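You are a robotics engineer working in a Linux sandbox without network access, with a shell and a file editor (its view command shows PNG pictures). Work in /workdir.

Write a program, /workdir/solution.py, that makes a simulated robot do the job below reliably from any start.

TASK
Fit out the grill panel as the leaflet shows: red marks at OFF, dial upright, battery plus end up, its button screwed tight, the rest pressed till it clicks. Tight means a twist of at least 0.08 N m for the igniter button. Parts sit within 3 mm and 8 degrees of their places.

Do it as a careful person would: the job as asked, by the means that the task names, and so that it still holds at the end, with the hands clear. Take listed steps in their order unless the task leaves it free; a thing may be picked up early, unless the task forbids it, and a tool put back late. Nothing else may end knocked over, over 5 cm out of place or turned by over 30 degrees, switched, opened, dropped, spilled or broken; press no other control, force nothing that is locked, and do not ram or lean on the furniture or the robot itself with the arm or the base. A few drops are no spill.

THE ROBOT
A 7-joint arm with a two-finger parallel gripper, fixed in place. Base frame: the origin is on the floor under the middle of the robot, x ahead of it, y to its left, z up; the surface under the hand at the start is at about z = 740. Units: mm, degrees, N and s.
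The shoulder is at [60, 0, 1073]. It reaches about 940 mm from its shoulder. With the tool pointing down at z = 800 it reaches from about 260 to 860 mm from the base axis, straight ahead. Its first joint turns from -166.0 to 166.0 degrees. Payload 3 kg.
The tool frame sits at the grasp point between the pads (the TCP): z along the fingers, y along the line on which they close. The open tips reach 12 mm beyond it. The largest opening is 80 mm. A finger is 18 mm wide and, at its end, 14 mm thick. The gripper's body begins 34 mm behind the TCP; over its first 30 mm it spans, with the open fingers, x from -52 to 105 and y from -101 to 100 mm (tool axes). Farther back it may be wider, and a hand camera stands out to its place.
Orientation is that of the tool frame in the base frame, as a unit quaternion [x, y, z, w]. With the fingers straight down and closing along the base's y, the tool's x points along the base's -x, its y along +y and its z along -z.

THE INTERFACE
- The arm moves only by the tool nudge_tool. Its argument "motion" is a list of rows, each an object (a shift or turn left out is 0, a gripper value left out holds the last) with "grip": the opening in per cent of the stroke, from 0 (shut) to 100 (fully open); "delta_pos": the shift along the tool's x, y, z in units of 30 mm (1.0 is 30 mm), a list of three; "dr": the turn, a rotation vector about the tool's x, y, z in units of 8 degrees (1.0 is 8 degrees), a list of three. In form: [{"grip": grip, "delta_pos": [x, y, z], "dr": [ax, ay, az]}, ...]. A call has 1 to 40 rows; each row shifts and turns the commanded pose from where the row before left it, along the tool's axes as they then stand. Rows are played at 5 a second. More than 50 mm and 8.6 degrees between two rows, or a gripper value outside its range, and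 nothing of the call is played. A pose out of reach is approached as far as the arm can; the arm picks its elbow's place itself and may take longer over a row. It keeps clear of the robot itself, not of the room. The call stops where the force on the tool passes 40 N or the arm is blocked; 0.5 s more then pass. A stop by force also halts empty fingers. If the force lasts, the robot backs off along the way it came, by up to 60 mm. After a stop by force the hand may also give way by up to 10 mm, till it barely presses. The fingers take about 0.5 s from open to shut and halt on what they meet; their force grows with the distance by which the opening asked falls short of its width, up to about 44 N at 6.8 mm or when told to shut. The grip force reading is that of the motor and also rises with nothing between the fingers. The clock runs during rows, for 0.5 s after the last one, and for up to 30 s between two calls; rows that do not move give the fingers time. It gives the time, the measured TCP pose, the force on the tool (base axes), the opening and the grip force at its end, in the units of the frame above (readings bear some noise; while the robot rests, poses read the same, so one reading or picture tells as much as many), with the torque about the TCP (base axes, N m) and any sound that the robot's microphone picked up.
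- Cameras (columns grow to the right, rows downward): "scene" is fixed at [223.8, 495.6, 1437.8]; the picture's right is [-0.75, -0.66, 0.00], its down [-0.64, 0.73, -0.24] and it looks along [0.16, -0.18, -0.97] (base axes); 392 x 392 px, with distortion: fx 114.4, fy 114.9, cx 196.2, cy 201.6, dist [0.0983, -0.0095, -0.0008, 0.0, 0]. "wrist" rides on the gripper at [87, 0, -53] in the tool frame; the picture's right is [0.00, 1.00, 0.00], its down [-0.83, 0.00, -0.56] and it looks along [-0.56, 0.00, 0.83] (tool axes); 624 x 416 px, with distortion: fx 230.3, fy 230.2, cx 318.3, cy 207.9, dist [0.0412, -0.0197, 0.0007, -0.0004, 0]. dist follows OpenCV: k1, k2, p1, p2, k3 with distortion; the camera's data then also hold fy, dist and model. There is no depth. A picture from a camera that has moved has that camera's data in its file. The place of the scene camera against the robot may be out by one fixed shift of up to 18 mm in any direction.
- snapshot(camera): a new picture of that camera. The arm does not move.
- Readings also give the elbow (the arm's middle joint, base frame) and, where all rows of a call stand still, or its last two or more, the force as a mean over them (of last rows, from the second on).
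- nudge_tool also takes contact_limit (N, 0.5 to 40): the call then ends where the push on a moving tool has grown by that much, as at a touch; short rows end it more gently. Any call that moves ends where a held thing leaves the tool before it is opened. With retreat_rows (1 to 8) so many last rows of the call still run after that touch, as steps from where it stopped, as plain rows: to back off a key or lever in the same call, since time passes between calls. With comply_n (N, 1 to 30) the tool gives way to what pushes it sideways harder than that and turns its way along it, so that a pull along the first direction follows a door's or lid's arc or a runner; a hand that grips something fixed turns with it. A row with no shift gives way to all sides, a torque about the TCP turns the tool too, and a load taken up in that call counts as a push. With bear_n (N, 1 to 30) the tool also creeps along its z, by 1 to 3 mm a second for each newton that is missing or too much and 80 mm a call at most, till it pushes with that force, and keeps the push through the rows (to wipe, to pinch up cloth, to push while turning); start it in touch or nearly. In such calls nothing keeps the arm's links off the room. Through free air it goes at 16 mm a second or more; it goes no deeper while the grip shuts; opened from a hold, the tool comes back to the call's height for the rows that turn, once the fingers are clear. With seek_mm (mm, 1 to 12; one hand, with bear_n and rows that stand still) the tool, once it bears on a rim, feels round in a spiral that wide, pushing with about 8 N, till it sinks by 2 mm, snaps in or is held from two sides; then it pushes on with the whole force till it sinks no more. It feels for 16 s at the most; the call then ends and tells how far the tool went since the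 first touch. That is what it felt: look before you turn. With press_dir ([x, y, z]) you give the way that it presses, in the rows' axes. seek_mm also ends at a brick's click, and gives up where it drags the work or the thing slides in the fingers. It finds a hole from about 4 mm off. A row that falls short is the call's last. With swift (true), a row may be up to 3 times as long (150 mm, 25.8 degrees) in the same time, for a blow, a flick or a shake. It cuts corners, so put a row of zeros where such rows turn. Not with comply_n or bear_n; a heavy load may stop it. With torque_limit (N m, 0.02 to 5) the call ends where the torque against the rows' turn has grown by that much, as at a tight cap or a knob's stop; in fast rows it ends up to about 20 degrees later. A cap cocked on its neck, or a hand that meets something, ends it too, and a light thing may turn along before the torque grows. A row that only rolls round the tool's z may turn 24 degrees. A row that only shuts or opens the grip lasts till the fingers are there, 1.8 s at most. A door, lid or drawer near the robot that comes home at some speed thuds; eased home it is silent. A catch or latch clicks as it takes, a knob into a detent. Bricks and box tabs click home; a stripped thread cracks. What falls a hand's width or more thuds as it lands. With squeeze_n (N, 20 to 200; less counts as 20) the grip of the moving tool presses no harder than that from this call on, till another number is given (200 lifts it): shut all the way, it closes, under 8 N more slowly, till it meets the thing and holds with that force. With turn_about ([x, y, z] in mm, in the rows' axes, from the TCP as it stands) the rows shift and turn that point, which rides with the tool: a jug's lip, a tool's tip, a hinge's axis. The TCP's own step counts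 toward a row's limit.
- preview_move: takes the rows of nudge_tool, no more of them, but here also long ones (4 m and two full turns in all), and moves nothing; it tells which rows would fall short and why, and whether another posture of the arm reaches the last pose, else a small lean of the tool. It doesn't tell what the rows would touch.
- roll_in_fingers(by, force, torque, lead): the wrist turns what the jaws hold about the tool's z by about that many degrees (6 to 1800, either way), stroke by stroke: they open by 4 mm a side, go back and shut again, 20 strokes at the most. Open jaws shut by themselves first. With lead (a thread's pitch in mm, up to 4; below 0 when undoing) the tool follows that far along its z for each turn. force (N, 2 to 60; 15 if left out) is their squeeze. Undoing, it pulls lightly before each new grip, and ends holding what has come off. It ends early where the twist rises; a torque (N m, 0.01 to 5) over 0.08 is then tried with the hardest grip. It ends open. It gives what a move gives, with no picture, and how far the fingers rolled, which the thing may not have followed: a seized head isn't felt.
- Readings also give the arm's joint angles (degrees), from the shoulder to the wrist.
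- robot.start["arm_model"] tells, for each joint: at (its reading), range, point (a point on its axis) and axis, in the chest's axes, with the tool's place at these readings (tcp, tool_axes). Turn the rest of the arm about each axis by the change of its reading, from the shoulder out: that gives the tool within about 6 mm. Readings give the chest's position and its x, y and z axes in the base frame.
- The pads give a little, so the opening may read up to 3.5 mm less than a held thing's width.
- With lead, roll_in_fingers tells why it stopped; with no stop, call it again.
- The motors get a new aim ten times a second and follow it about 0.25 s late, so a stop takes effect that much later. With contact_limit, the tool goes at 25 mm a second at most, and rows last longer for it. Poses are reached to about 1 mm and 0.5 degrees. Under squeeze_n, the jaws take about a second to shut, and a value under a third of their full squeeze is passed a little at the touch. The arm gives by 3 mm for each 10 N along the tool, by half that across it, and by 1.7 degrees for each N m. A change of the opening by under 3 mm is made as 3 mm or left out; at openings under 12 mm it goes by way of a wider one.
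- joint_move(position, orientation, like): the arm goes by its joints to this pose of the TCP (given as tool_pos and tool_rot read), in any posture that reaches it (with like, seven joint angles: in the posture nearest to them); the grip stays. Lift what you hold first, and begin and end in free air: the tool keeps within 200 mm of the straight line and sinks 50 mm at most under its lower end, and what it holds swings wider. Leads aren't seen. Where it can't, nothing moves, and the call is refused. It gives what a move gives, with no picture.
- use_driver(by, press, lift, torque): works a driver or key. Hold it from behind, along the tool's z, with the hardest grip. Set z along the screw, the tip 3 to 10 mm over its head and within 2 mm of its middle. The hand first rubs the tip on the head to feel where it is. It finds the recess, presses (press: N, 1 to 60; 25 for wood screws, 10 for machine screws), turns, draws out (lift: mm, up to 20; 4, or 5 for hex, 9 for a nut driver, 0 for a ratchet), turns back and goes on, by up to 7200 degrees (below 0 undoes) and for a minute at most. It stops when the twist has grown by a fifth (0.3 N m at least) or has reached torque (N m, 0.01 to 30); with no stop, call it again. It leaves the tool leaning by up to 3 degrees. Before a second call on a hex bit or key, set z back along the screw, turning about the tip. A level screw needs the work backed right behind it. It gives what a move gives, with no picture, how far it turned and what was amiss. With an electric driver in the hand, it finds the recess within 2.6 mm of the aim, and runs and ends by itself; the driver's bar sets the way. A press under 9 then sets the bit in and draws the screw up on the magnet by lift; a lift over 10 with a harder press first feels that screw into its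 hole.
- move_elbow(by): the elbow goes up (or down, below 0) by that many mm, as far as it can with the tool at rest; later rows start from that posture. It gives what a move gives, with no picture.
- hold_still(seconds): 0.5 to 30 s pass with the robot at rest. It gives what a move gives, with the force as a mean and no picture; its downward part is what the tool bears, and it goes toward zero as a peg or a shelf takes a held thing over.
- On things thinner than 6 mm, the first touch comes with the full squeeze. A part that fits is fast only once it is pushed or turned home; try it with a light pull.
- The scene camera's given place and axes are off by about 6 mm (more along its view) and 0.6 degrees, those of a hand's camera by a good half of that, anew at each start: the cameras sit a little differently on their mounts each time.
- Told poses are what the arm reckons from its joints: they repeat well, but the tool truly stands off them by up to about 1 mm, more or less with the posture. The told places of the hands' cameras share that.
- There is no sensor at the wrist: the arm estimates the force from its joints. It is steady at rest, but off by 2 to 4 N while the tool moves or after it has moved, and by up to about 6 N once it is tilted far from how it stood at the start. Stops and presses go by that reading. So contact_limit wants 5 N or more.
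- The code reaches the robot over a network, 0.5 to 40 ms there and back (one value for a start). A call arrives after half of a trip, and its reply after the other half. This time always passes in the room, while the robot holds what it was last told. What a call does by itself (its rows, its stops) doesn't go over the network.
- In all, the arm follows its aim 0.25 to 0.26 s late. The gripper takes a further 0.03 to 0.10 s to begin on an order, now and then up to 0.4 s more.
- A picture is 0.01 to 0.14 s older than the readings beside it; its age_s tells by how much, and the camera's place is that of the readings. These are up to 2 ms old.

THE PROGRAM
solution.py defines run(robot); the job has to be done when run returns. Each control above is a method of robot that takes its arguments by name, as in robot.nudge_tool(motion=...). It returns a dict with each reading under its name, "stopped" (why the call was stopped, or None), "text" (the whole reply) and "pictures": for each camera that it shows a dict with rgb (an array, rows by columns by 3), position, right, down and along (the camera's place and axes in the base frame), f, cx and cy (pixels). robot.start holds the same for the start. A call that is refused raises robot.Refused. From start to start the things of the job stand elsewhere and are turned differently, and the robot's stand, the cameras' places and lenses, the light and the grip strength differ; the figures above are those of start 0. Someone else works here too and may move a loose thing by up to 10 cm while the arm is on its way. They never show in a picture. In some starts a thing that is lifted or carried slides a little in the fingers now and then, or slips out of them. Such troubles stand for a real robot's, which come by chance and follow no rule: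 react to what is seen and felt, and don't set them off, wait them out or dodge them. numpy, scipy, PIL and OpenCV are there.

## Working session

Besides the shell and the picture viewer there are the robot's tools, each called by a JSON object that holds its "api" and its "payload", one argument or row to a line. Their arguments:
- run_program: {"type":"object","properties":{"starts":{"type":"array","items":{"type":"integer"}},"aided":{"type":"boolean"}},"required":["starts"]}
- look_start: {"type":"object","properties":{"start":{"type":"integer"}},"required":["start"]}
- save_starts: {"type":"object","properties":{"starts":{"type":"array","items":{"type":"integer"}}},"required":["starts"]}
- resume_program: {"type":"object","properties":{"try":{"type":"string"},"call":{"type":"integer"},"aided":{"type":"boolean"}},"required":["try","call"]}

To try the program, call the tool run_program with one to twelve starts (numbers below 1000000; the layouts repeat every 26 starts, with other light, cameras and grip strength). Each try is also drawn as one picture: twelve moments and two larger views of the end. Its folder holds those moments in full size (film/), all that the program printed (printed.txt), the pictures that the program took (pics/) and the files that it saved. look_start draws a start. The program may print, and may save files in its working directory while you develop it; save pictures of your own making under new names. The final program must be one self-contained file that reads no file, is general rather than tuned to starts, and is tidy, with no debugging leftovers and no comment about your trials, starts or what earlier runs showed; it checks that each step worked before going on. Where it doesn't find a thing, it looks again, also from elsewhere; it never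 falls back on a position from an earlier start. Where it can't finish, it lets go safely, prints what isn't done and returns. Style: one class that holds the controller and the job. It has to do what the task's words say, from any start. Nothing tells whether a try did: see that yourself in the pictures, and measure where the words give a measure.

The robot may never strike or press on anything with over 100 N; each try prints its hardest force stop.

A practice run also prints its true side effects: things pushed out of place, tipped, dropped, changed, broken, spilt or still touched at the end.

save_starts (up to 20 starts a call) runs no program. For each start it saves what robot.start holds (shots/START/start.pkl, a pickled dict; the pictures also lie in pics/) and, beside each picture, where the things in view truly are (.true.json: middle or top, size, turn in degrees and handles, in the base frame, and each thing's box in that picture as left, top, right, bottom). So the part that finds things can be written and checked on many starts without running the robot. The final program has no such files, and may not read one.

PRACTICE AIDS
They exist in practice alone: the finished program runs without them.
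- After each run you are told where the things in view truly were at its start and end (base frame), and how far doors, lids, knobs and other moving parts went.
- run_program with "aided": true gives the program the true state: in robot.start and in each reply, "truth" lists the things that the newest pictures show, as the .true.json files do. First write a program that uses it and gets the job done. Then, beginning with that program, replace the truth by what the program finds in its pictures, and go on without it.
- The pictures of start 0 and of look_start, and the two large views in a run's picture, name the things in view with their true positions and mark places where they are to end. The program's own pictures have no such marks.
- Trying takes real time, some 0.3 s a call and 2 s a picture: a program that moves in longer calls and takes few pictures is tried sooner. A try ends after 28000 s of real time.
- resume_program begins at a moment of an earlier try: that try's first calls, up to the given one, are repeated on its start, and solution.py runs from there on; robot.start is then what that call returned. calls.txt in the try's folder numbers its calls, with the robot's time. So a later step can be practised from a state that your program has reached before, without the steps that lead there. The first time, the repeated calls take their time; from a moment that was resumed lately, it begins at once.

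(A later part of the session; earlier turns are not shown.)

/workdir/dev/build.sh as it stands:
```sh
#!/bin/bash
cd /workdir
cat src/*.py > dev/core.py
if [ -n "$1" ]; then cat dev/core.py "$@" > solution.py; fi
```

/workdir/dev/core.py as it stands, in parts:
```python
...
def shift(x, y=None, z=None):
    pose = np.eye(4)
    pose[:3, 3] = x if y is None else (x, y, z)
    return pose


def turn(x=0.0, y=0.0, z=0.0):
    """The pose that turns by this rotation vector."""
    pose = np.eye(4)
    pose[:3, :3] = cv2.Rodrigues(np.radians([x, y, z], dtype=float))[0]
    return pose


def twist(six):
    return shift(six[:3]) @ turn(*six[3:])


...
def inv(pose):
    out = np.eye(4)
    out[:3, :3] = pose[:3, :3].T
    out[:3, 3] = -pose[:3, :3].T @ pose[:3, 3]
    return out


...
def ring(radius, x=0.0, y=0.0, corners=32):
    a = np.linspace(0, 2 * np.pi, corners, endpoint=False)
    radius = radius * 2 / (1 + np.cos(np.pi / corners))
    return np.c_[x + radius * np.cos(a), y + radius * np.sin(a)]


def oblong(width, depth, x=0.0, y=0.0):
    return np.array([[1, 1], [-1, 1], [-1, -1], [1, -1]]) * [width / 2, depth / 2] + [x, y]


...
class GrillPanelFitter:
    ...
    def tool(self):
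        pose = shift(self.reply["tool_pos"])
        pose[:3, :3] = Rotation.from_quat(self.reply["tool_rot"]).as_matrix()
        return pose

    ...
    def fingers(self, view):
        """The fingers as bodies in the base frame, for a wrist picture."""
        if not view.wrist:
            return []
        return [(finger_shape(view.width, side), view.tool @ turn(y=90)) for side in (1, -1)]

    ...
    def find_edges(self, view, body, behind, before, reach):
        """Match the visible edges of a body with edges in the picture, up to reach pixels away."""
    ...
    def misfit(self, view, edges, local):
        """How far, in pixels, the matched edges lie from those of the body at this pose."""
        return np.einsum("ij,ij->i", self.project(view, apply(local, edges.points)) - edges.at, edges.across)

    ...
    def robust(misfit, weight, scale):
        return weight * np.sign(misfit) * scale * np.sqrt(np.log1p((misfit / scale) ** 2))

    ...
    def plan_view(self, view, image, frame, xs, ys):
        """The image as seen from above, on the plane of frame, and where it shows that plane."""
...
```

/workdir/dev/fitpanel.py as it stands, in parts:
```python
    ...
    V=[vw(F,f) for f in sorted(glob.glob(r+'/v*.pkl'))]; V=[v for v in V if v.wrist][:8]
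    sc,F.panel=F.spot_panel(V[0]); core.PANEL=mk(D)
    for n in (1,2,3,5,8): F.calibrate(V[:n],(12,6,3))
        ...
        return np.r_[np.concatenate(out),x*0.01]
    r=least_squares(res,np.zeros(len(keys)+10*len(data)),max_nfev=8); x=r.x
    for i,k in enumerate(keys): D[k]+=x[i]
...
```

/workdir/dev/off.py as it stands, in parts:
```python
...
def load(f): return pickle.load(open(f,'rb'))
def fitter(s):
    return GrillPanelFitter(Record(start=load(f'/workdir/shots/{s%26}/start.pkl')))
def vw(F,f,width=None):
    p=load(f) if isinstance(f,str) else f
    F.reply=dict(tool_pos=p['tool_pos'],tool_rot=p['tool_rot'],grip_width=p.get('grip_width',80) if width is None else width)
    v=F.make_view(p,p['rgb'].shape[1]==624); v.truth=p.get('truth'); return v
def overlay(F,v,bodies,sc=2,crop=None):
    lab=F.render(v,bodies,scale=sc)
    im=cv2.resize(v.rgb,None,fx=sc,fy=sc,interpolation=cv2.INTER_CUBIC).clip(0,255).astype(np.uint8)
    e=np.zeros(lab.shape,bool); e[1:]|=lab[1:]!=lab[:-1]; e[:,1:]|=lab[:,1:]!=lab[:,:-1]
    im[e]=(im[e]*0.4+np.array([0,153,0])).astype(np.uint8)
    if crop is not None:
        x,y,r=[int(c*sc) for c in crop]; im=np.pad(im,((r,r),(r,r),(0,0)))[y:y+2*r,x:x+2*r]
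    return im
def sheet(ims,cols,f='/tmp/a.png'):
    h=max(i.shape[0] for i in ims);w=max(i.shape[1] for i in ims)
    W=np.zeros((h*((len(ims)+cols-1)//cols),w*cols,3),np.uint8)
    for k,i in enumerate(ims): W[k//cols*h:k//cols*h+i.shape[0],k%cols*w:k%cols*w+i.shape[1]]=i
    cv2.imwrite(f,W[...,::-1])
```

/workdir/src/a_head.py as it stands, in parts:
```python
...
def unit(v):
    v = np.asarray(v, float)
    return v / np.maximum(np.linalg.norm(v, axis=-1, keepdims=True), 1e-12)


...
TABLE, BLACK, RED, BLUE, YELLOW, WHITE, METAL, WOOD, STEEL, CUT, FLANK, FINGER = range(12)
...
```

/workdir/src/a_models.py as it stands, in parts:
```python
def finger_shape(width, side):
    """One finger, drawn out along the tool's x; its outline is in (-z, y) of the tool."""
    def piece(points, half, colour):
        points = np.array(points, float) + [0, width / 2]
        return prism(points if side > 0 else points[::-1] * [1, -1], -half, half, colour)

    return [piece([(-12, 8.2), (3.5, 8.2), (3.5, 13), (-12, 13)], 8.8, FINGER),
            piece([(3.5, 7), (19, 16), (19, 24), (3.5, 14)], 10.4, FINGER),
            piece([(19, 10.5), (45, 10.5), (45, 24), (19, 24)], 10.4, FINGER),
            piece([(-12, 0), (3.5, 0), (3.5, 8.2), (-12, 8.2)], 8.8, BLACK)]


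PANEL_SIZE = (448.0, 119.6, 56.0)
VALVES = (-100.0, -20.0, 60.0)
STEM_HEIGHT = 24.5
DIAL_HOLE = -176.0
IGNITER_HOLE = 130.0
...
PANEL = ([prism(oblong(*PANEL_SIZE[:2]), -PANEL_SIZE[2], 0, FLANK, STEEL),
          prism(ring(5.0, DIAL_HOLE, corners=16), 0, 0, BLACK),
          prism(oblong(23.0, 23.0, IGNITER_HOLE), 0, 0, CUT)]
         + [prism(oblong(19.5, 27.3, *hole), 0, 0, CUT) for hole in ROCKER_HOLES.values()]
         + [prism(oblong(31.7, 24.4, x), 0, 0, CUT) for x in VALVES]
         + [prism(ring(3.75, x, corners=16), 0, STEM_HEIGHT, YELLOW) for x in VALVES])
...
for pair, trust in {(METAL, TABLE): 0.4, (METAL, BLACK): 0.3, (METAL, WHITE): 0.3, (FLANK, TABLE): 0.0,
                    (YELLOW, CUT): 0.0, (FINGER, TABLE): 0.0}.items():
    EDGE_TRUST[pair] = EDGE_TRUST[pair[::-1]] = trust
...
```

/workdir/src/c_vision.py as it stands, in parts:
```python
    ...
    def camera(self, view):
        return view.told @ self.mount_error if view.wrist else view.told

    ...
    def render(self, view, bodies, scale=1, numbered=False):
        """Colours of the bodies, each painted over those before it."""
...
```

{"api": "run_program", "payload": {
  "starts": [30,32,35,41,44,47,27,34,39,50],
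  "aided": true
}}

```text
start 30: the program ran to its end; ended at 52 s after 32 calls; force stops 0; side effects: none; picture: runs/013_start30/film.png
truly, at the start (base frame, mm): knob bezel middle [231.0, 491.0, 747.0], turned -113.0 degrees; knob bezel middle [128.0, 695.0, 747.0], turned -119.0 degrees; knob bezel middle [379.0, 773.0, 747.0], turned 164.0 degrees; igniter battery middle [830.0, 208.0, 785.0], turned -61.0 degrees; burner knob middle [267.0, 565.0, 754.0], turned 80.0 degrees; burner knob middle [398.0, 431.0, 754.0], turned 166.0 degrees; burner knob middle [308.0, 667.0, 754.0], turned -65.0 degrees; grill thermometer middle [725.0, 376.0, 763.0], turned 3.0 degrees; igniter housing middle [506.0, 299.0, 754.0], turned 8.0 degrees; igniter button middle [704.0, 225.0, 754.0], turned -71.0 degrees; blue rocker middle [463.0, 205.0, 751.0], turned -123.0 degrees; red rocker middle [422.0, 301.0, 751.0], turned 73.0 degrees
truly, at the end (base frame, mm): knob bezel middle [231.0, 491.0, 747.0], turned -113.0 degrees; knob bezel middle [128.0, 695.0, 747.0], turned -119.0 degrees; knob bezel middle [379.0, 773.0, 747.0], turned 164.0 degrees; igniter battery middle [830.0, 208.0, 785.0], turned -61.0 degrees; burner knob middle [267.0, 565.0, 754.0], turned 80.0 degrees; burner knob middle [398.0, 431.0, 754.0], turned 166.0 degrees; burner knob middle [308.0, 667.0, 754.0], turned -65.0 degrees; grill thermometer middle [725.0, 376.0, 763.0], turned 3.0 degrees; igniter housing middle [506.0, 299.0, 754.0], turned 8.0 degrees; igniter button middle [704.0, 225.0, 754.0], turned -71.0 degrees; blue rocker middle [463.0, 205.0, 751.0], turned -123.0 degrees; red rocker middle [422.0, 301.0, 751.0], turned 73.0 degrees; parts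 block middle [810.0, 243.0, 759.0], turned -61.0 degrees; leaflet middle [687.0, 637.0, 873.0], turned -45.0 degrees; heat shields carton middle [1099.0, 313.0, 775.0], turned -48.0 degrees
6 [-1.51 -2.92 -5.6 ] [0.35 0.55 0.09] [497.98 454.46 795.3 ] -44.816505760276115

start 32: the program ran to its end; ended at 48 s after 28 calls; force stops 0; side effects: none; picture: runs/013_start32/film.png
truly, at the start (base frame, mm): knob bezel middle [454.0, 450.0, 747.0], turned 66.0 degrees; knob bezel middle [497.0, 261.0, 747.0], turned -89.0 degrees; knob bezel middle [671.0, 248.0, 747.0], turned 145.0 degrees; igniter battery middle [682.0, -375.0, 785.0], turned -90.0 degrees; burner knob middle [394.0, 301.0, 754.0], turned 153.0 degrees; burner knob middle [453.0, 73.0, 754.0], turned -150.0 degrees; burner knob middle [533.0, 365.0, 754.0], turned -70.0 degrees; grill thermometer middle [320.0, -195.0, 763.0], turned -95.0 degrees; igniter housing middle [642.0, -244.0, 766.0], turned -107.0 degrees; igniter button middle [607.0, -437.0, 754.0], turned -31.0 degrees; blue rocker middle [480.0, -205.0, 751.0], turned 51.0 degrees; red rocker middle [491.0, -497.0, 751.0], turned 16.0 degrees; leaflet middle [831.0, 0.0, 873.0], turned -90.0 degrees
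truly, at the end (base frame, mm): knob bezel middle [454.0, 450.0, 747.0], turned 66.0 degrees; knob bezel middle [497.0, 261.0, 747.0], turned -89.0 degrees; knob bezel middle [671.0, 248.0, 747.0], turned 145.0 degrees; igniter battery middle [682.0, -375.0, 785.0], turned -90.0 degrees; burner knob middle [394.0, 301.0, 754.0], turned 153.0 degrees; burner knob middle [453.0, 73.0, 754.0], turned -150.0 degrees; burner knob middle [533.0, 365.0, 754.0], turned -70.0 degrees; grill thermometer middle [320.0, -195.0, 763.0], turned -95.0 degrees; igniter housing middle [642.0, -244.0, 766.0], turned -107.0 degrees; igniter button middle [607.0, -437.0, 754.0], turned -31.0 degrees; blue rocker middle [480.0, -205.0, 751.0], turned 51.0 degrees; red rocker middle [491.0, -497.0, 751.0], turned 16.0 degrees; parts block middle [682.0, -335.0, 759.0], turned -90.0 degrees; leaflet middle [831.0, 0.0, 873.0], turned -90.0 degrees; heat shields carton middle [892.0, -520.0, 775.0], turned -93.0 degrees
6 [-1.38  2.2  -1.77] [0.13 0.34 0.32] [567.34   5.1  796.71] -90.10287934882679

start 35: the program ran to its end; ended at 45 s after 28 calls; force stops 0; side effects: none; picture: runs/013_start35/film.png
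truly, at the start (base frame, mm): knob bezel middle [311.0, 433.0, 747.0], turned 129.0 degrees; knob bezel middle [155.0, 507.0, 747.0], turned 38.0 degrees; knob bezel middle [217.0, 748.0, 747.0], turned -71.0 degrees; igniter battery middle [781.0, 280.0, 785.0], turned -28.0 degrees; burner knob middle [201.0, 631.0, 754.0], turned 151.0 degrees; burner knob middle [102.0, 770.0, 754.0], turned 20.0 degrees; burner knob middle [369.0, 691.0, 754.0], turned 59.0 degrees; grill thermometer middle [756.0, 343.0, 754.0], turned 102.0 degrees; igniter housing middle [312.0, 308.0, 754.0], turned 155.0 degrees; igniter button middle [661.0, 141.0, 754.0], turned 87.0 degrees; blue rocker middle [457.0, 199.0, 751.0], turned 42.0 degrees; red rocker middle [624.0, 224.0, 751.0], turned -60.0 degrees
truly, at the end (base frame, mm): knob bezel middle [311.0, 433.0, 747.0], turned 129.0 degrees; knob bezel middle [155.0, 507.0, 747.0], turned 38.0 degrees; knob bezel middle [217.0, 748.0, 747.0], turned -71.0 degrees; igniter battery middle [781.0, 280.0, 785.0], turned -28.0 degrees; burner knob middle [201.0, 631.0, 754.0], turned 151.0 degrees; burner knob middle [102.0, 770.0, 754.0], turned 20.0 degrees; burner knob middle [369.0, 691.0, 754.0], turned 59.0 degrees; grill thermometer middle [756.0, 343.0, 754.0], turned 102.0 degrees; igniter housing middle [312.0, 308.0, 754.0], turned 155.0 degrees; igniter button middle [661.0, 141.0, 754.0], turned 87.0 degrees; blue rocker middle [457.0, 199.0, 751.0], turned 42.0 degrees; red rocker middle [624.0, 224.0, 751.0], turned -60.0 degrees; parts block middle [746.0, 298.0, 759.0], turned -28.0 degrees; leaflet middle [637.0, 637.0, 873.0], turned -45.0 degrees; heat shields carton middle [1049.0, 313.0, 775.0], turned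 -48.0 degrees
6 [-4.34  1.65  3.68] [-0.26 -0.11 -0.21] [447.36 454.26 794.14] -44.80644558137686

start 41: the program ran to its end; ended at 48 s after 26 calls; force stops 0; side effects: none; picture: runs/013_start41/film.png
truly, at the start (base frame, mm): knob bezel middle [477.0, -152.0, 747.0], turned 90.0 degrees; knob bezel middle [547.0, 205.0, 747.0], turned -89.0 degrees; knob bezel middle [689.0, 255.0, 747.0], turned -129.0 degrees; igniter battery middle [719.0, -477.0, 785.0], turned -95.0 degrees; burner knob middle [465.0, 174.0, 754.0], turned -116.0 degrees; burner knob middle [376.0, -91.0, 754.0], turned 168.0 degrees; burner knob middle [705.0, 114.0, 754.0], turned 105.0 degrees; grill thermometer middle [782.0, -413.0, 765.0], turned 88.0 degrees; igniter housing middle [356.0, -219.0, 754.0], turned 131.0 degrees; igniter button middle [447.0, -526.0, 754.0], turned -103.0 degrees; blue rocker middle [609.0, -380.0, 751.0], turned -13.0 degrees; red rocker middle [522.0, -387.0, 751.0], turned -83.0 degrees
truly, at the end (base frame, mm): knob bezel middle [477.0, -152.0, 747.0], turned 90.0 degrees; knob bezel middle [547.0, 205.0, 747.0], turned -89.0 degrees; knob bezel middle [689.0, 255.0, 747.0], turned -129.0 degrees; igniter battery middle [719.0, -477.0, 785.0], turned -95.0 degrees; burner knob middle [465.0, 174.0, 754.0], turned -116.0 degrees; burner knob middle [376.0, -91.0, 754.0], turned 168.0 degrees; burner knob middle [705.0, 114.0, 754.0], turned 105.0 degrees; grill thermometer middle [782.0, -413.0, 765.0], turned 88.0 degrees; igniter housing middle [356.0, -219.0, 754.0], turned 131.0 degrees; igniter button middle [447.0, -526.0, 754.0], turned -103.0 degrees; blue rocker middle [609.0, -380.0, 751.0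], turned -13.0 degrees; red rocker middle [522.0, -387.0, 751.0], turned -83.0 degrees; parts block middle [723.0, -437.0, 759.0], turned -95.0 degrees; leaflet middle [866.0, -106.0, 873.0], turned -90.0 degrees; heat shields carton middle [928.0, -626.0, 775.0], turned -93.0 degrees
6 [-7.54 -0.29 -4.97] [ 0.01  0.09 -0.14] [ 601.94 -101.82  795.57] -89.71794401464554

start 44: the program ran to its end; ended at 46 s after 27 calls; force stops 0; side effects: none; picture: runs/013_start44/film.png
truly, at the start (base frame, mm): knob bezel middle [346.0, 359.0, 747.0], turned -60.0 degrees; knob bezel middle [697.0, 314.0, 747.0], turned -45.0 degrees; knob bezel middle [371.0, 254.0, 747.0], turned -141.0 degrees; igniter battery middle [702.0, -324.0, 785.0], turned -81.0 degrees; burner knob middle [581.0, 419.0, 754.0], turned 7.0 degrees; burner knob middle [426.0, 524.0, 754.0], turned 104.0 degrees; burner knob middle [598.0, 332.0, 754.0], turned -12.0 degrees; grill thermometer middle [732.0, -184.0, 765.0], turned 162.0 degrees; igniter housing middle [395.0, -268.0, 754.0], turned 12.0 degrees; igniter button middle [514.0, -375.0, 754.0], turned -94.0 degrees; blue rocker middle [644.0, -371.0, 751.0], turned -25.0 degrees; red rocker middle [605.0, -211.0, 751.0], turned 114.0 degrees
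truly, at the end (base frame, mm): knob bezel middle [346.0, 359.0, 747.0], turned -60.0 degrees; knob bezel middle [697.0, 314.0, 747.0], turned -45.0 degrees; knob bezel middle [371.0, 254.0, 747.0], turned -141.0 degrees; igniter battery middle [702.0, -324.0, 785.0], turned -81.0 degrees; burner knob middle [581.0, 419.0, 754.0], turned 7.0 degrees; burner knob middle [426.0, 524.0, 754.0], turned 104.0 degrees; burner knob middle [598.0, 332.0, 754.0], turned -12.0 degrees; grill thermometer middle [732.0, -184.0, 765.0], turned 162.0 degrees; igniter housing middle [395.0, -268.0, 754.0], turned 12.0 degrees; igniter button middle [514.0, -375.0, 754.0], turned -94.0 degrees; blue rocker middle [644.0, -371.0, 751.0], turned -25.0 degrees; red rocker middle [605.0, -211.0, 751.0], turned 114.0 degrees; parts block middle [696.0, -284.0, 759.0], turned -81.0 degrees; leaflet middle [866.0, 36.0, 873.0], turned -90.0 degrees; heat shields carton middle [928.0, -484.0, 775.0], turned -93.0 degrees
6 [1.59 0.53 5.18] [-0.2   0.41 -0.43] [602.46  41.17 793.45] -89.79882127886825

start 47: the program ran to its end; ended at 47 s after 27 calls; force stops 0; side effects: none; picture: runs/013_start47/film.png
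truly, at the start (base frame, mm): knob bezel middle [234.0, 522.0, 747.0], turned -78.0 degrees; knob bezel middle [330.0, 380.0, 747.0], turned 14.0 degrees; knob bezel middle [210.0, 640.0, 747.0], turned -65.0 degrees; igniter battery middle [839.0, 143.0, 785.0], turned -71.0 degrees; burner knob middle [154.0, 734.0, 754.0], turned 119.0 degrees; burner knob middle [257.0, 726.0, 754.0], turned -106.0 degrees; burner knob middle [315.0, 579.0, 754.0], turned 81.0 degrees; grill thermometer middle [828.0, 271.0, 754.0], turned 12.0 degrees; igniter housing middle [650.0, 175.0, 754.0], turned -64.0 degrees; igniter button middle [718.0, 110.0, 754.0], turned 165.0 degrees; blue rocker middle [533.0, 234.0, 751.0], turned 114.0 degrees; red rocker middle [581.0, 134.0, 751.0], turned 140.0 degrees
truly, at the end (base frame, mm): knob bezel middle [234.0, 522.0, 747.0], turned -78.0 degrees; knob bezel middle [330.0, 380.0, 747.0], turned 14.0 degrees; knob bezel middle [210.0, 640.0, 747.0], turned -65.0 degrees; igniter battery middle [839.0, 143.0, 785.0], turned -71.0 degrees; burner knob middle [154.0, 734.0, 754.0], turned 119.0 degrees; burner knob middle [257.0, 726.0, 754.0], turned -106.0 degrees; burner knob middle [315.0, 579.0, 754.0], turned 81.0 degrees; grill thermometer middle [828.0, 271.0, 754.0], turned 12.0 degrees; igniter housing middle [650.0, 175.0, 754.0], turned -64.0 degrees; igniter button middle [718.0, 110.0, 754.0], turned 165.0 degrees; blue rocker middle [533.0, 234.0, 751.0], turned 114.0 degrees; red rocker middle [581.0, 134.0, 751.0], turned 140.0 degrees; parts block middle [826.0, 181.0, 759.0], turned -71.0 degrees; leaflet middle [688.0, 587.0, 873.0], turned -45.0 degrees; heat shields carton middle [1099.0, 263.0, 775.0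], turned -48.0 degrees
6 [-1.04  3.15  2.01] [ 0.08  0.03 -0.33] [497.82 404.35 794.56] -44.823659131568476

start 27: the program ran to its end; ended at 49 s after 27 calls; force stops 0; side effects: none; picture: runs/013_start27/film.png
truly, at the start (base frame, mm): knob bezel middle [359.0, 174.0, 747.0], turned 52.0 degrees; knob bezel middle [428.0, 86.0, 747.0], turned 147.0 degrees; knob bezel middle [580.0, 267.0, 747.0], turned -67.0 degrees; igniter battery middle [672.0, -434.0, 785.0], turned -85.0 degrees; burner knob middle [669.0, 230.0, 754.0], turned -14.0 degrees; burner knob middle [551.0, 183.0, 754.0], turned -17.0 degrees; burner knob middle [477.0, 382.0, 754.0], turned 17.0 degrees; grill thermometer middle [402.0, -452.0, 763.0], turned 14.0 degrees; igniter housing middle [453.0, -296.0, 754.0], turned -175.0 degrees; igniter button middle [567.0, -429.0, 754.0], turned -31.0 degrees; blue rocker middle [539.0, -344.0, 751.0], turned 5.0 degrees; red rocker middle [472.0, -95.0, 751.0], turned -82.0 degrees
truly, at the end (base frame, mm): knob bezel middle [359.0, 174.0, 747.0], turned 52.0 degrees; knob bezel middle [428.0, 86.0, 747.0], turned 147.0 degrees; knob bezel middle [580.0, 267.0, 747.0], turned -67.0 degrees; igniter battery middle [672.0, -434.0, 785.0], turned -85.0 degrees; burner knob middle [669.0, 230.0, 754.0], turned -14.0 degrees; burner knob middle [477.0, 382.0, 754.0], turned 17.0 degrees; grill thermometer middle [402.0, -452.0, 763.0], turned 14.0 degrees; igniter housing middle [453.0, -296.0, 754.0], turned -175.0 degrees; igniter button middle [567.0, -429.0, 754.0], turned -31.0 degrees; blue rocker middle [539.0, -344.0, 751.0], turned 5.0 degrees; red rocker middle [472.0, -95.0, 751.0], turned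 -82.0 degrees; parts block middle [668.0, -394.0, 759.0], turned -85.0 degrees; leaflet middle [831.0, -71.0, 873.0], turned -90.0 degrees; heat shields carton middle [892.0, -591.0, 775.0], turned -93.0 degrees
6 [-9.04 -2.82  3.97] [-0.   -0.09 -0.35] [567.43 -66.43 793.97] -89.9153036817183

start 34: the program ran to its end; ended at 50 s after 30 calls; force stops 0; side effects: none; picture: runs/013_start34/film.png
truly, at the start (base frame, mm): knob bezel middle [469.0, 288.0, 747.0], turned -35.0 degrees; knob bezel middle [335.0, 599.0, 747.0], turned -148.0 degrees; knob bezel middle [431.0, 669.0, 747.0], turned 119.0 degrees; igniter battery middle [886.0, 237.0, 785.0], turned -56.0 degrees; burner knob middle [169.0, 515.0, 754.0], turned 123.0 degrees; burner knob middle [346.0, 336.0, 754.0], turned -83.0 degrees; burner knob middle [326.0, 732.0, 754.0], turned 11.0 degrees; grill thermometer middle [541.0, 97.0, 763.0], turned -91.0 degrees; igniter housing middle [738.0, -41.0, 754.0], turned -161.0 degrees; igniter button middle [724.0, 93.0, 754.0], turned -70.0 degrees; blue rocker middle [864.0, 82.0, 751.0], turned -9.0 degrees; red rocker middle [462.0, 204.0, 751.0], turned 150.0 degrees
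truly, at the end (base frame, mm): knob bezel middle [469.0, 288.0, 747.0], turned -35.0 degrees; knob bezel middle [335.0, 599.0, 747.0], turned -148.0 degrees; knob bezel middle [431.0, 669.0, 747.0], turned 119.0 degrees; igniter battery middle [886.0, 237.0, 785.0], turned -56.0 degrees; burner knob middle [169.0, 515.0, 754.0], turned 123.0 degrees; burner knob middle [346.0, 336.0, 754.0], turned -83.0 degrees; burner knob middle [326.0, 732.0, 754.0], turned 11.0 degrees; grill thermometer middle [541.0, 97.0, 763.0], turned -91.0 degrees; igniter housing middle [738.0, -41.0, 754.0], turned -161.0 degrees; igniter button middle [724.0, 93.0, 754.0], turned -70.0 degrees; blue rocker middle [864.0, 82.0, 751.0], turned -9.0 degrees; red rocker middle [462.0, 204.0, 751.0], turned 150.0 degrees; parts block middle [864.0, 271.0, 759.0], turned -56.0 degrees; leaflet middle [738.0, 587.0, 873.0], turned -45.0 degrees; heat shields carton middle [1149.0, 263.0, 775.0], turned -48.0 degrees
6 [-4.01  4.62  4.14] [-0.09  0.17  0.09] [547.94 404.41 796.26] -44.933809200984655

start 39: the program ran to its end; ended at 67 s after 41 calls; force stops 0; side effects: none; picture: runs/013_start39/film.png
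truly, at the start (base frame, mm): knob bezel middle [622.0, -207.0, 747.0], turned 74.0 degrees; knob bezel middle [752.0, -223.0, 747.0], turned -39.0 degrees; knob bezel middle [453.0, -231.0, 747.0], turned -144.0 degrees; burner knob middle [724.0, -348.0, 754.0], turned 51.0 degrees; burner knob middle [760.0, -51.0, 754.0], turned -80.0 degrees; burner knob middle [819.0, -343.0, 754.0], turned 89.0 degrees; grill thermometer middle [143.0, -546.0, 763.0], turned 80.0 degrees; igniter housing middle [246.0, -566.0, 754.0], turned -103.0 degrees; igniter button middle [86.0, -615.0, 754.0], turned -154.0 degrees; blue rocker middle [314.0, -363.0, 751.0], turned 49.0 degrees
truly, at the end (base frame, mm): knob bezel middle [622.0, -207.0, 747.0], turned 74.0 degrees; knob bezel middle [752.0, -223.0, 747.0], turned -39.0 degrees; knob bezel middle [453.0, -231.0, 747.0], turned -144.0 degrees; igniter battery middle [253.0, -723.0, 785.0], turned -161.0 degrees; burner knob middle [724.0, -348.0, 754.0], turned 51.0 degrees; burner knob middle [760.0, -51.0, 754.0], turned -80.0 degrees; burner knob middle [819.0, -343.0, 754.0], turned 89.0 degrees; grill thermometer middle [143.0, -546.0, 763.0], turned 80.0 degrees; igniter housing middle [246.0, -566.0, 754.0], turned -103.0 degrees; blue rocker middle [314.0, -363.0, 751.0], turned 49.0 degrees; red rocker middle [248.0, -807.0, 751.0], turned 56.0 degrees; parts block middle [291.0, -711.0, 759.0], turned -161.0 degrees; leaflet middle [687.0, -638.0, 873.0], turned -135.0 degrees; heat shields carton middle [363.0, -1049.0, 775.0], turned -138.0 degrees
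6 [-2.12  2.34 -0.85] [ 0.21  0.11 -0.57] [ 504.06 -448.1   793.87] -134.91353102041074

start 50: the program ran to its end; ended at 47 s after 27 calls; force stops 0; side effects: none; picture: runs/013_start50/film.png
truly, at the start (base frame, mm): knob bezel middle [239.0, 470.0, 747.0], turned 38.0 degrees; burner knob middle [476.0, 395.0, 754.0], turned 159.0 degrees; grill thermometer middle [683.0, 272.0, 763.0], turned 109.0 degrees; igniter housing middle [509.0, 159.0, 754.0], turned 107.0 degrees; igniter button middle [716.0, 184.0, 754.0], turned -102.0 degrees; blue rocker middle [633.0, 198.0, 751.0], turned -168.0 degrees; red rocker middle [415.0, 284.0, 751.0], turned -109.0 degrees
truly, at the end (base frame, mm): knob bezel middle [239.0, 470.0, 747.0], turned 38.0 degrees; igniter battery middle [840.0, 295.0, 785.0], turned -55.0 degrees; burner knob middle [476.0, 395.0, 754.0], turned 159.0 degrees; grill thermometer middle [683.0, 272.0, 763.0], turned 109.0 degrees; igniter housing middle [509.0, 159.0, 754.0], turned 107.0 degrees; igniter button middle [716.0, 184.0, 754.0], turned -102.0 degrees; blue rocker middle [633.0, 198.0, 751.0], turned -168.0 degrees; red rocker middle [415.0, 284.0, 751.0], turned -109.0 degrees; parts block middle [817.0, 328.0, 759.0], turned -55.0 degrees; leaflet middle [688.0, 687.0, 873.0], turned -45.0 degrees; heat shields carton middle [1099.0, 363.0, 775.0], turned -48.0 degrees
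6 [-3.39 -0.57 -3.23] [-0.06  0.05 -0.09] [497.45 504.75 795.85] -44.74433811979794
```

```bash
cd /workdir; sed -i 's/^    V=\[vw(F,f) for f in sorted.*$/    V=[vw(F,f) for f in sorted(glob.glob(r+"\/v*.pkl"))]; pp=load(sorted(glob.glob(r+"\/v*.pkl"))[-1]); V=V[-10:-2]/; s/^    sc,F.panel=F.spot_panel(V\[0\]); core.PANEL=mk(D)/    F.panel=pp["panel"]; F.mount_error=pp["mount"]/; /for n in (1,2,3,5,8)/d' dev/fitpanel.py
sed -i 's/r=least_squares(res,np.zeros(len(keys)+10\*len(data)),max_nfev=8); x=r.x/n=[sum(len(e.points) for e in Es) for Es in E]; N=len(keys)+10*len(data); import scipy.sparse as sp; S=np.zeros((sum(n)+N,N),bool); S[:,:len(keys)]=1; S[sum(n):]=np.eye(N)\n    for j in range(len(data)): S[sum(n[:j]):sum(n[:j+1]),len(keys)+10*j:len(keys)+10*j+10]=1\n    r=least_squares(res,np.zeros(N),max_nfev=8,jac_sparsity=sp.csr_matrix(S),tr_options=dict(atol=1e-10,btol=1e-10,maxiter=2000),x_scale="jac"); x=r.x/' dev/fitpanel.py
sed -i 's/^D=dict.*/D=dict(L=448,W=119.6,x0=0,y0=0,rd=5,xd=-176,yd=0,wi=23,hi=23,xi=130,yi=0,wr=19.5,hr=27.3,xr=190,yr1=-28,yr2=28,wv=31.7,hv=24.4,v1=-100,v3=60,rs=3.75,hs=24.5)/' dev/fitpanel.py
time python3 dev/fitpanel.py runs/013_*
```

```text
0.43433884823262026
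0.41637443631144766
0.39598199333284767
0.3943070605596166
{'L': 448.9, 'W': 118.88, 'x0': 0.09, 'y0': 0.16, 'rd': 4.81, 'xd': -175.36, 'yd': -0.1, 'wi': 22.82, 'hi': 23.05, 'xi': 129.69, 'yi': -0.11, 'wr': 19.7, 'hr': 27.25, 'xr': 189.73, 'yr1': -28.15, 'yr2': 27.9, 'wv': 31.51, 'hv': 24.21, 'v1': -100.23, 'v3': 59.57, 'rs': 3.79, 'hs': 23.93}
[-8.51 -2.17  2.07] [ 0.03 -0.2  -0.25] [567.25 -66.36 796.21] -90.02192939134538
[-0.97 -2.68 -6.26] [0.31 0.46 0.19] [497.72 454.61 796.6 ] -44.94065336365368
[-1.37  2.61 -1.85] [0.25 0.35 0.29] [567.26   5.14 796.94] -90.06412566098548
[-3.44  5.33  3.31] [0.05 0.07 0.2 ] [547.7  404.42 797.44] -45.02777834830818
[-3.84  2.15  3.75] [-0.11 -0.19 -0.1 ] [447.35 454.24 794.44] -44.93353169999725
[-1.34  3.9  -3.15] [ 0.37 -0.06 -0.49] [ 503.88 -448.15  796.76] -134.9931636318488
[-6.12  0.95 -6.01] [ 0.25 -0.19  0.13] [ 601.86 -101.8   797.05] -90.03071669513422
[2.44 1.51 3.43] [-0.09  0.23 -0.34] [602.28  41.22 795.53] -89.87570901786589
[-0.08  4.31  0.38] [ 0.22 -0.17 -0.18] [497.8  404.18 796.69] -44.98312188025185
[-2.62  0.14 -4.19] [ 0.07 -0.09  0.08] [497.3  504.76 797.07] -44.93523048767309
real	0m29.995s
user	0m39.745s
sys	0m0.488s
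```

```bash
cd /workdir; python3 - <<'E'
s=open('src/a_models.py').read()
s=s.replace("PANEL_SIZE = (448.0, 119.6, 56.0)","PANEL_SIZE = (449.2, 119.0, 56.0)").replace("STEM_HEIGHT = 24.5","STEM_HEIGHT = 24.0").replace("DIAL_HOLE = -176.0","DIAL_HOLE = -175.0")
s=s.replace("oblong(19.5, 27.3,","oblong(19.7, 27.3,").replace("oblong(31.7, 24.4, x)","oblong(31.6, 24.2, x)").replace("ring(5.0, DIAL","ring(4.8, DIAL")
open('src/a_models.py','w').write(s)
E
dev/build.sh; cat > /tmp/t1.py <<'E'
exec(open('/workdir/dev/off.py').read())
import core
out=[];ims=[]
for r,m,P in load('/tmp/cal.pkl'):
    F=fitter(int(r.split('start')[1])); V=[vw(F,f) for f in sorted(glob.glob(r+"/v*.pkl"))][-10:-2]
    F.mount_error,F.panel=m,P
    # pin z
    for it in range(3):
        M=[F.find_edges(v,(PANEL,F.panel),[],F.fingers(v),2.5) for v in V]; w=np.concatenate([e.weight for e in M])
        P0=F.panel.copy(); P0[2,3]=796; m0=F.mount_error
        ps=lambda x:(m0@twist(x[:6]),P0@shift(x[6],x[7],0)@turn(z=x[8]))
        f=lambda x:F.robust(np.concatenate([F.misfit(v,e,inv(v.told@ps(x)[0])@ps(x)[1]) for v,e in zip(V,M)]),w,0.7)
        F.mount_error,F.panel=ps(least_squares(f,np.zeros(9)).x)
    out.append((r,F.mount_error,F.panel))
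    if len(ims)<4:
        # rectify onto the plane x=+9 of the tool
        for v in (V[2],V[6]):
            fr=v.tool@shift(9,0,0); fr[:3,:3]=v.tool[:3,:3]@np.array([[0,0,1],[1,0,0],[0,1,0.]])
            y0=v.width/2
            xs=np.arange(y0-10,y0+30,0.1); ys=np.arange(-30,20,0.1)
            im=F.plan_view(v,v.rgb,fr,xs,ys)[0].clip(0,255); im=(255*(im/255)**0.7).astype(np.uint8).copy()
            for k in range(0,500,50): im[k,::4]=(0,255,0)
            for k in range(0,400,50): im[::4,k]=(0,255,0)
            ims.append(im)
pickle.dump(out,open('/workdir/dev/cal.pkl','wb'))
sheet(ims,4)
E
python3 /tmp/t1.py
```

```text
(no output)
```

View /tmp/a.png

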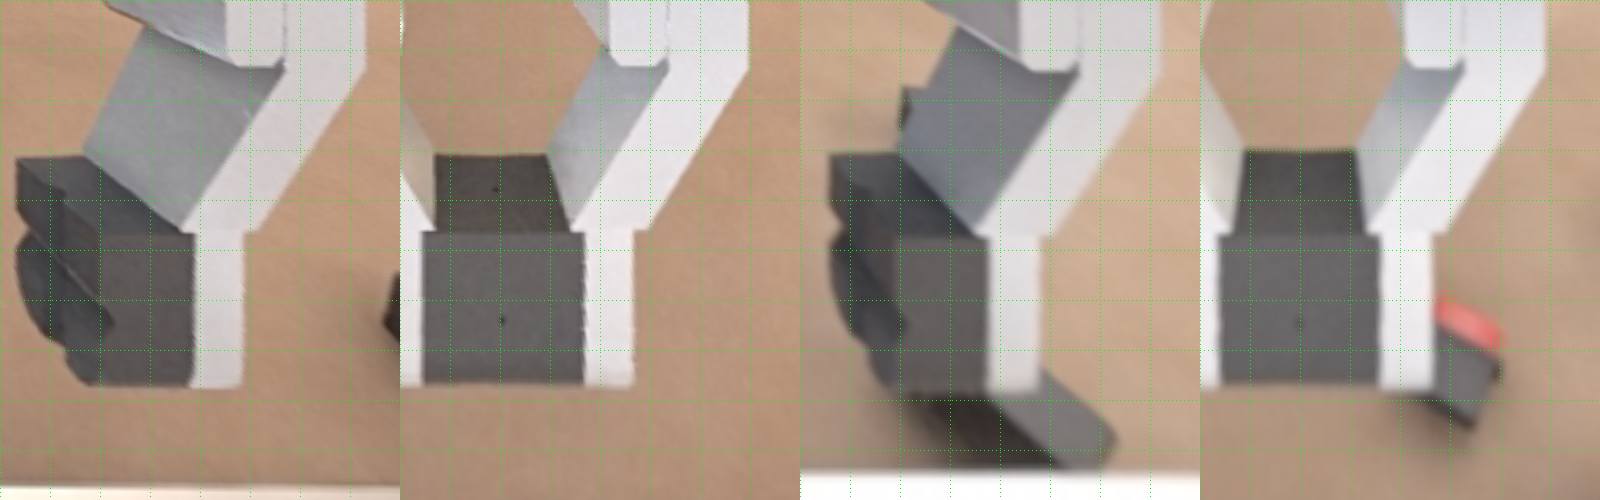

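```bash
cd /workdir; cat >> dev/off.py <<'E'
def dataset():
    for r,m,P in load('/workdir/dev/cal.pkl'):
        F=fitter(int(r.split('start')[1])); V=[vw(F,f) for f in sorted(glob.glob('/workdir/'+r+"/v*.pkl"))][-11:]
        F.mount_error,F.panel=m,P
        T={}
        for v in V:
            for t in (v.truth['things'] if isinstance(v.truth,dict) else v.truth): T[(t['name'],tuple(t['centre']))]=t
        yield r,F,V,list(T.values())
E
cat > /tmp/t1.py <<'E'
exec(open('/workdir/dev/off.py').read())
res={}
for r,F,V,T in dataset():
    for t in T:
        if t['name'] not in('knob bezel','burner knob','igniter button'): continue
        A=[];b=[];ds=[]
        top=np.array([*t['centre'][:2],t['foot_top_z'][1]])
        for v in V:
            xs=np.arange(-32,32,0.5)
            im,seen=F.plan_view(v,v.rgb,shift(top),xs,xs)
            if not seen.all(): continue
            if F.plan_view(v,(F.render(v,F.fingers(v))>0).astype(np.float32),shift(top),xs,xs)[0].max()>0: continue
            red=np.clip(im[...,0]-1.7*im[...,1],0,None)
            if red.max()<15: continue
            red*=red>red.max()*0.3
            p=top+[(red*xs[None]).sum()/red.sum(),(red*xs[:,None]).sum()/red.sum(),0]
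            c=F.camera(v)[:3,3]; d=unit(p-c)
            if d[2]>-0.5: continue
            M=(np.eye(3)-np.outer(d,d))/np.linalg.norm(p-c); A.append(M); b.append(M@c); ds.append(d)
        if len(A)>2:
            x,rs=np.linalg.lstsq(np.vstack(A),np.concatenate(b),rcond=None)[:2]
            if np.sqrt(rs[0]/len(A))*230<0.7: res.setdefault(t['name'],[]).append(x-top)
for k,v in res.items():
    v=np.array(v); print(k,len(v),np.median(v[:,2]),v[:,2].std(),np.median(np.hypot(v[:,0],v[:,1])))
E
python3 /tmp/t1.py
```

```text
knob bezel 23 0.9362632268679363 0.41509623936251533 23.689851441941382
burner knob 18 1.291275530789676 0.7595487686821353 8.687394261928663
igniter button 6 -3.393056803981551 0.4385549736916896 0.6819673785112899
```

```bash
cd /workdir; python3 - <<'E'
s=open('src/a_models.py').read()
s=s.replace("(449.2, 119.0, 56.0)","(449.2, 119.0, 55.0)")
a=s.index("    return [piece([(-12, 8.2)"); b=s.index("PANEL_SIZE =")
s=s[:a]+'''    return [piece([(-9.4, 9.3), (5.7, 9.3), (5.7, 14.2), (-9.4, 14.2)], 8.8, FINGER),
            piece([(5.7, 7.3), (21, 16.5), (21, 25.5), (5.7, 15.2)], 10.4, FINGER),
            piece([(21, 11.5), (45, 11.5), (45, 25.5), (21, 25.5)], 10.4, FINGER),
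            piece([(-9.4, 0), (5.7, 0), (5.7, 2), (-9.4, 2)], 8.8, FLANK),
            piece([(-9.4, 2), (5.7, 2), (5.7, 9.3), (-9.4, 9.3)], 8.8, BLACK)]


'''+s[b:]
s=s.replace("(YELLOW, CUT): 0.0, (FINGER, TABLE): 0.0}","(FLANK, BLACK): 0.0, (FLANK, FINGER): 0.0, (YELLOW, CUT): 0.0, (FINGER, TABLE): 0.0}")
open('src/a_models.py','w').write(s)
E
dev/build.sh; cat > /tmp/t1.py <<'E'
exec(open('/workdir/dev/off.py').read())
out=[];ims=[]
for r,F,V,T in dataset():
    V=V[1:9]
    for it in range(3):
        M=[F.find_edges(v,(PANEL,F.panel),[],F.fingers(v),2.5) for v in V]; w=np.concatenate([e.weight for e in M])
        P0=F.panel.copy(); P0[2,3]=795; m0=F.mount_error
        ps=lambda x:(m0@twist(x[:6]),P0@shift(x[6],x[7],0)@turn(z=x[8]))
        f=lambda x:F.robust(np.concatenate([F.misfit(v,e,inv(v.told@ps(x)[0])@ps(x)[1]) for v,e in zip(V,M)]),w,0.7)
        F.mount_error,F.panel=ps(least_squares(f,np.zeros(9)).x)
    out.append((r,F.mount_error,F.panel))
    # pad offsets
    res=[]
    for side in (0,1):
        x=np.zeros(3)
        for reach in (4,2,2):
            Es=[]
            for v in V[:5]:
                so,po=F.fingers(v)[side]; po=po@shift(x[0],x[1],0)
                Es.append((v,F.fingers(v)[side][1],F.find_edges(v,(so,po),[],[],reach)))
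            def f(x):
                o=[]
                for v,po,e in Es:
                    p=e.points.copy(); p[:,0]+=x[2]*(p[:,0]+9.4)/15
                    o.append(F.robust(F.misfit(v,Record(points=p,at=e.at,across=e.across),inv(F.camera(v))@po@shift(x[0],x[1],0)),e.weight,0.7))
                return np.concatenate(o)
            x=least_squares(f,x).x
        res+=list(x)
    print(r,np.array(res))
    if len(ims)<3: ims.append(overlay(F,V[2],F.fingers(V[2]),4)[4*250:,4*130:4*500])
pickle.dump(out,open('/workdir/dev/cal.pkl','wb'))
sheet(ims[:2],1)
E
python3 /tmp/t1.py
```

```text
runs/013_start27 [-0.01  0.09  0.45  0.29  0.18  0.36]
runs/013_start30 [-0.18  0.04  0.96 -0.19 -0.2   0.82]
runs/013_start32 [-0.28  0.26  0.63 -0.19 -0.28  0.37]
runs/013_start34 [-0.34  0.4   0.55 -0.32  0.15  0.77]
runs/013_start35 [ 0.23 -0.22  0.48  0.18 -0.    0.51]
runs/013_start39 [-0.06  0.21  0.76  0.21 -0.1   0.24]
runs/013_start41 [-0.21  0.49  0.65 -0.05 -0.    0.75]
runs/013_start44 [ 0.27 -0.32  0.21  0.35  0.09  0.53]
runs/013_start47 [0.01 0.05 0.67 0.11 0.4  0.52]
runs/013_start50 [-0.33  0.39  0.67 -0.11 -0.01  0.66]
```

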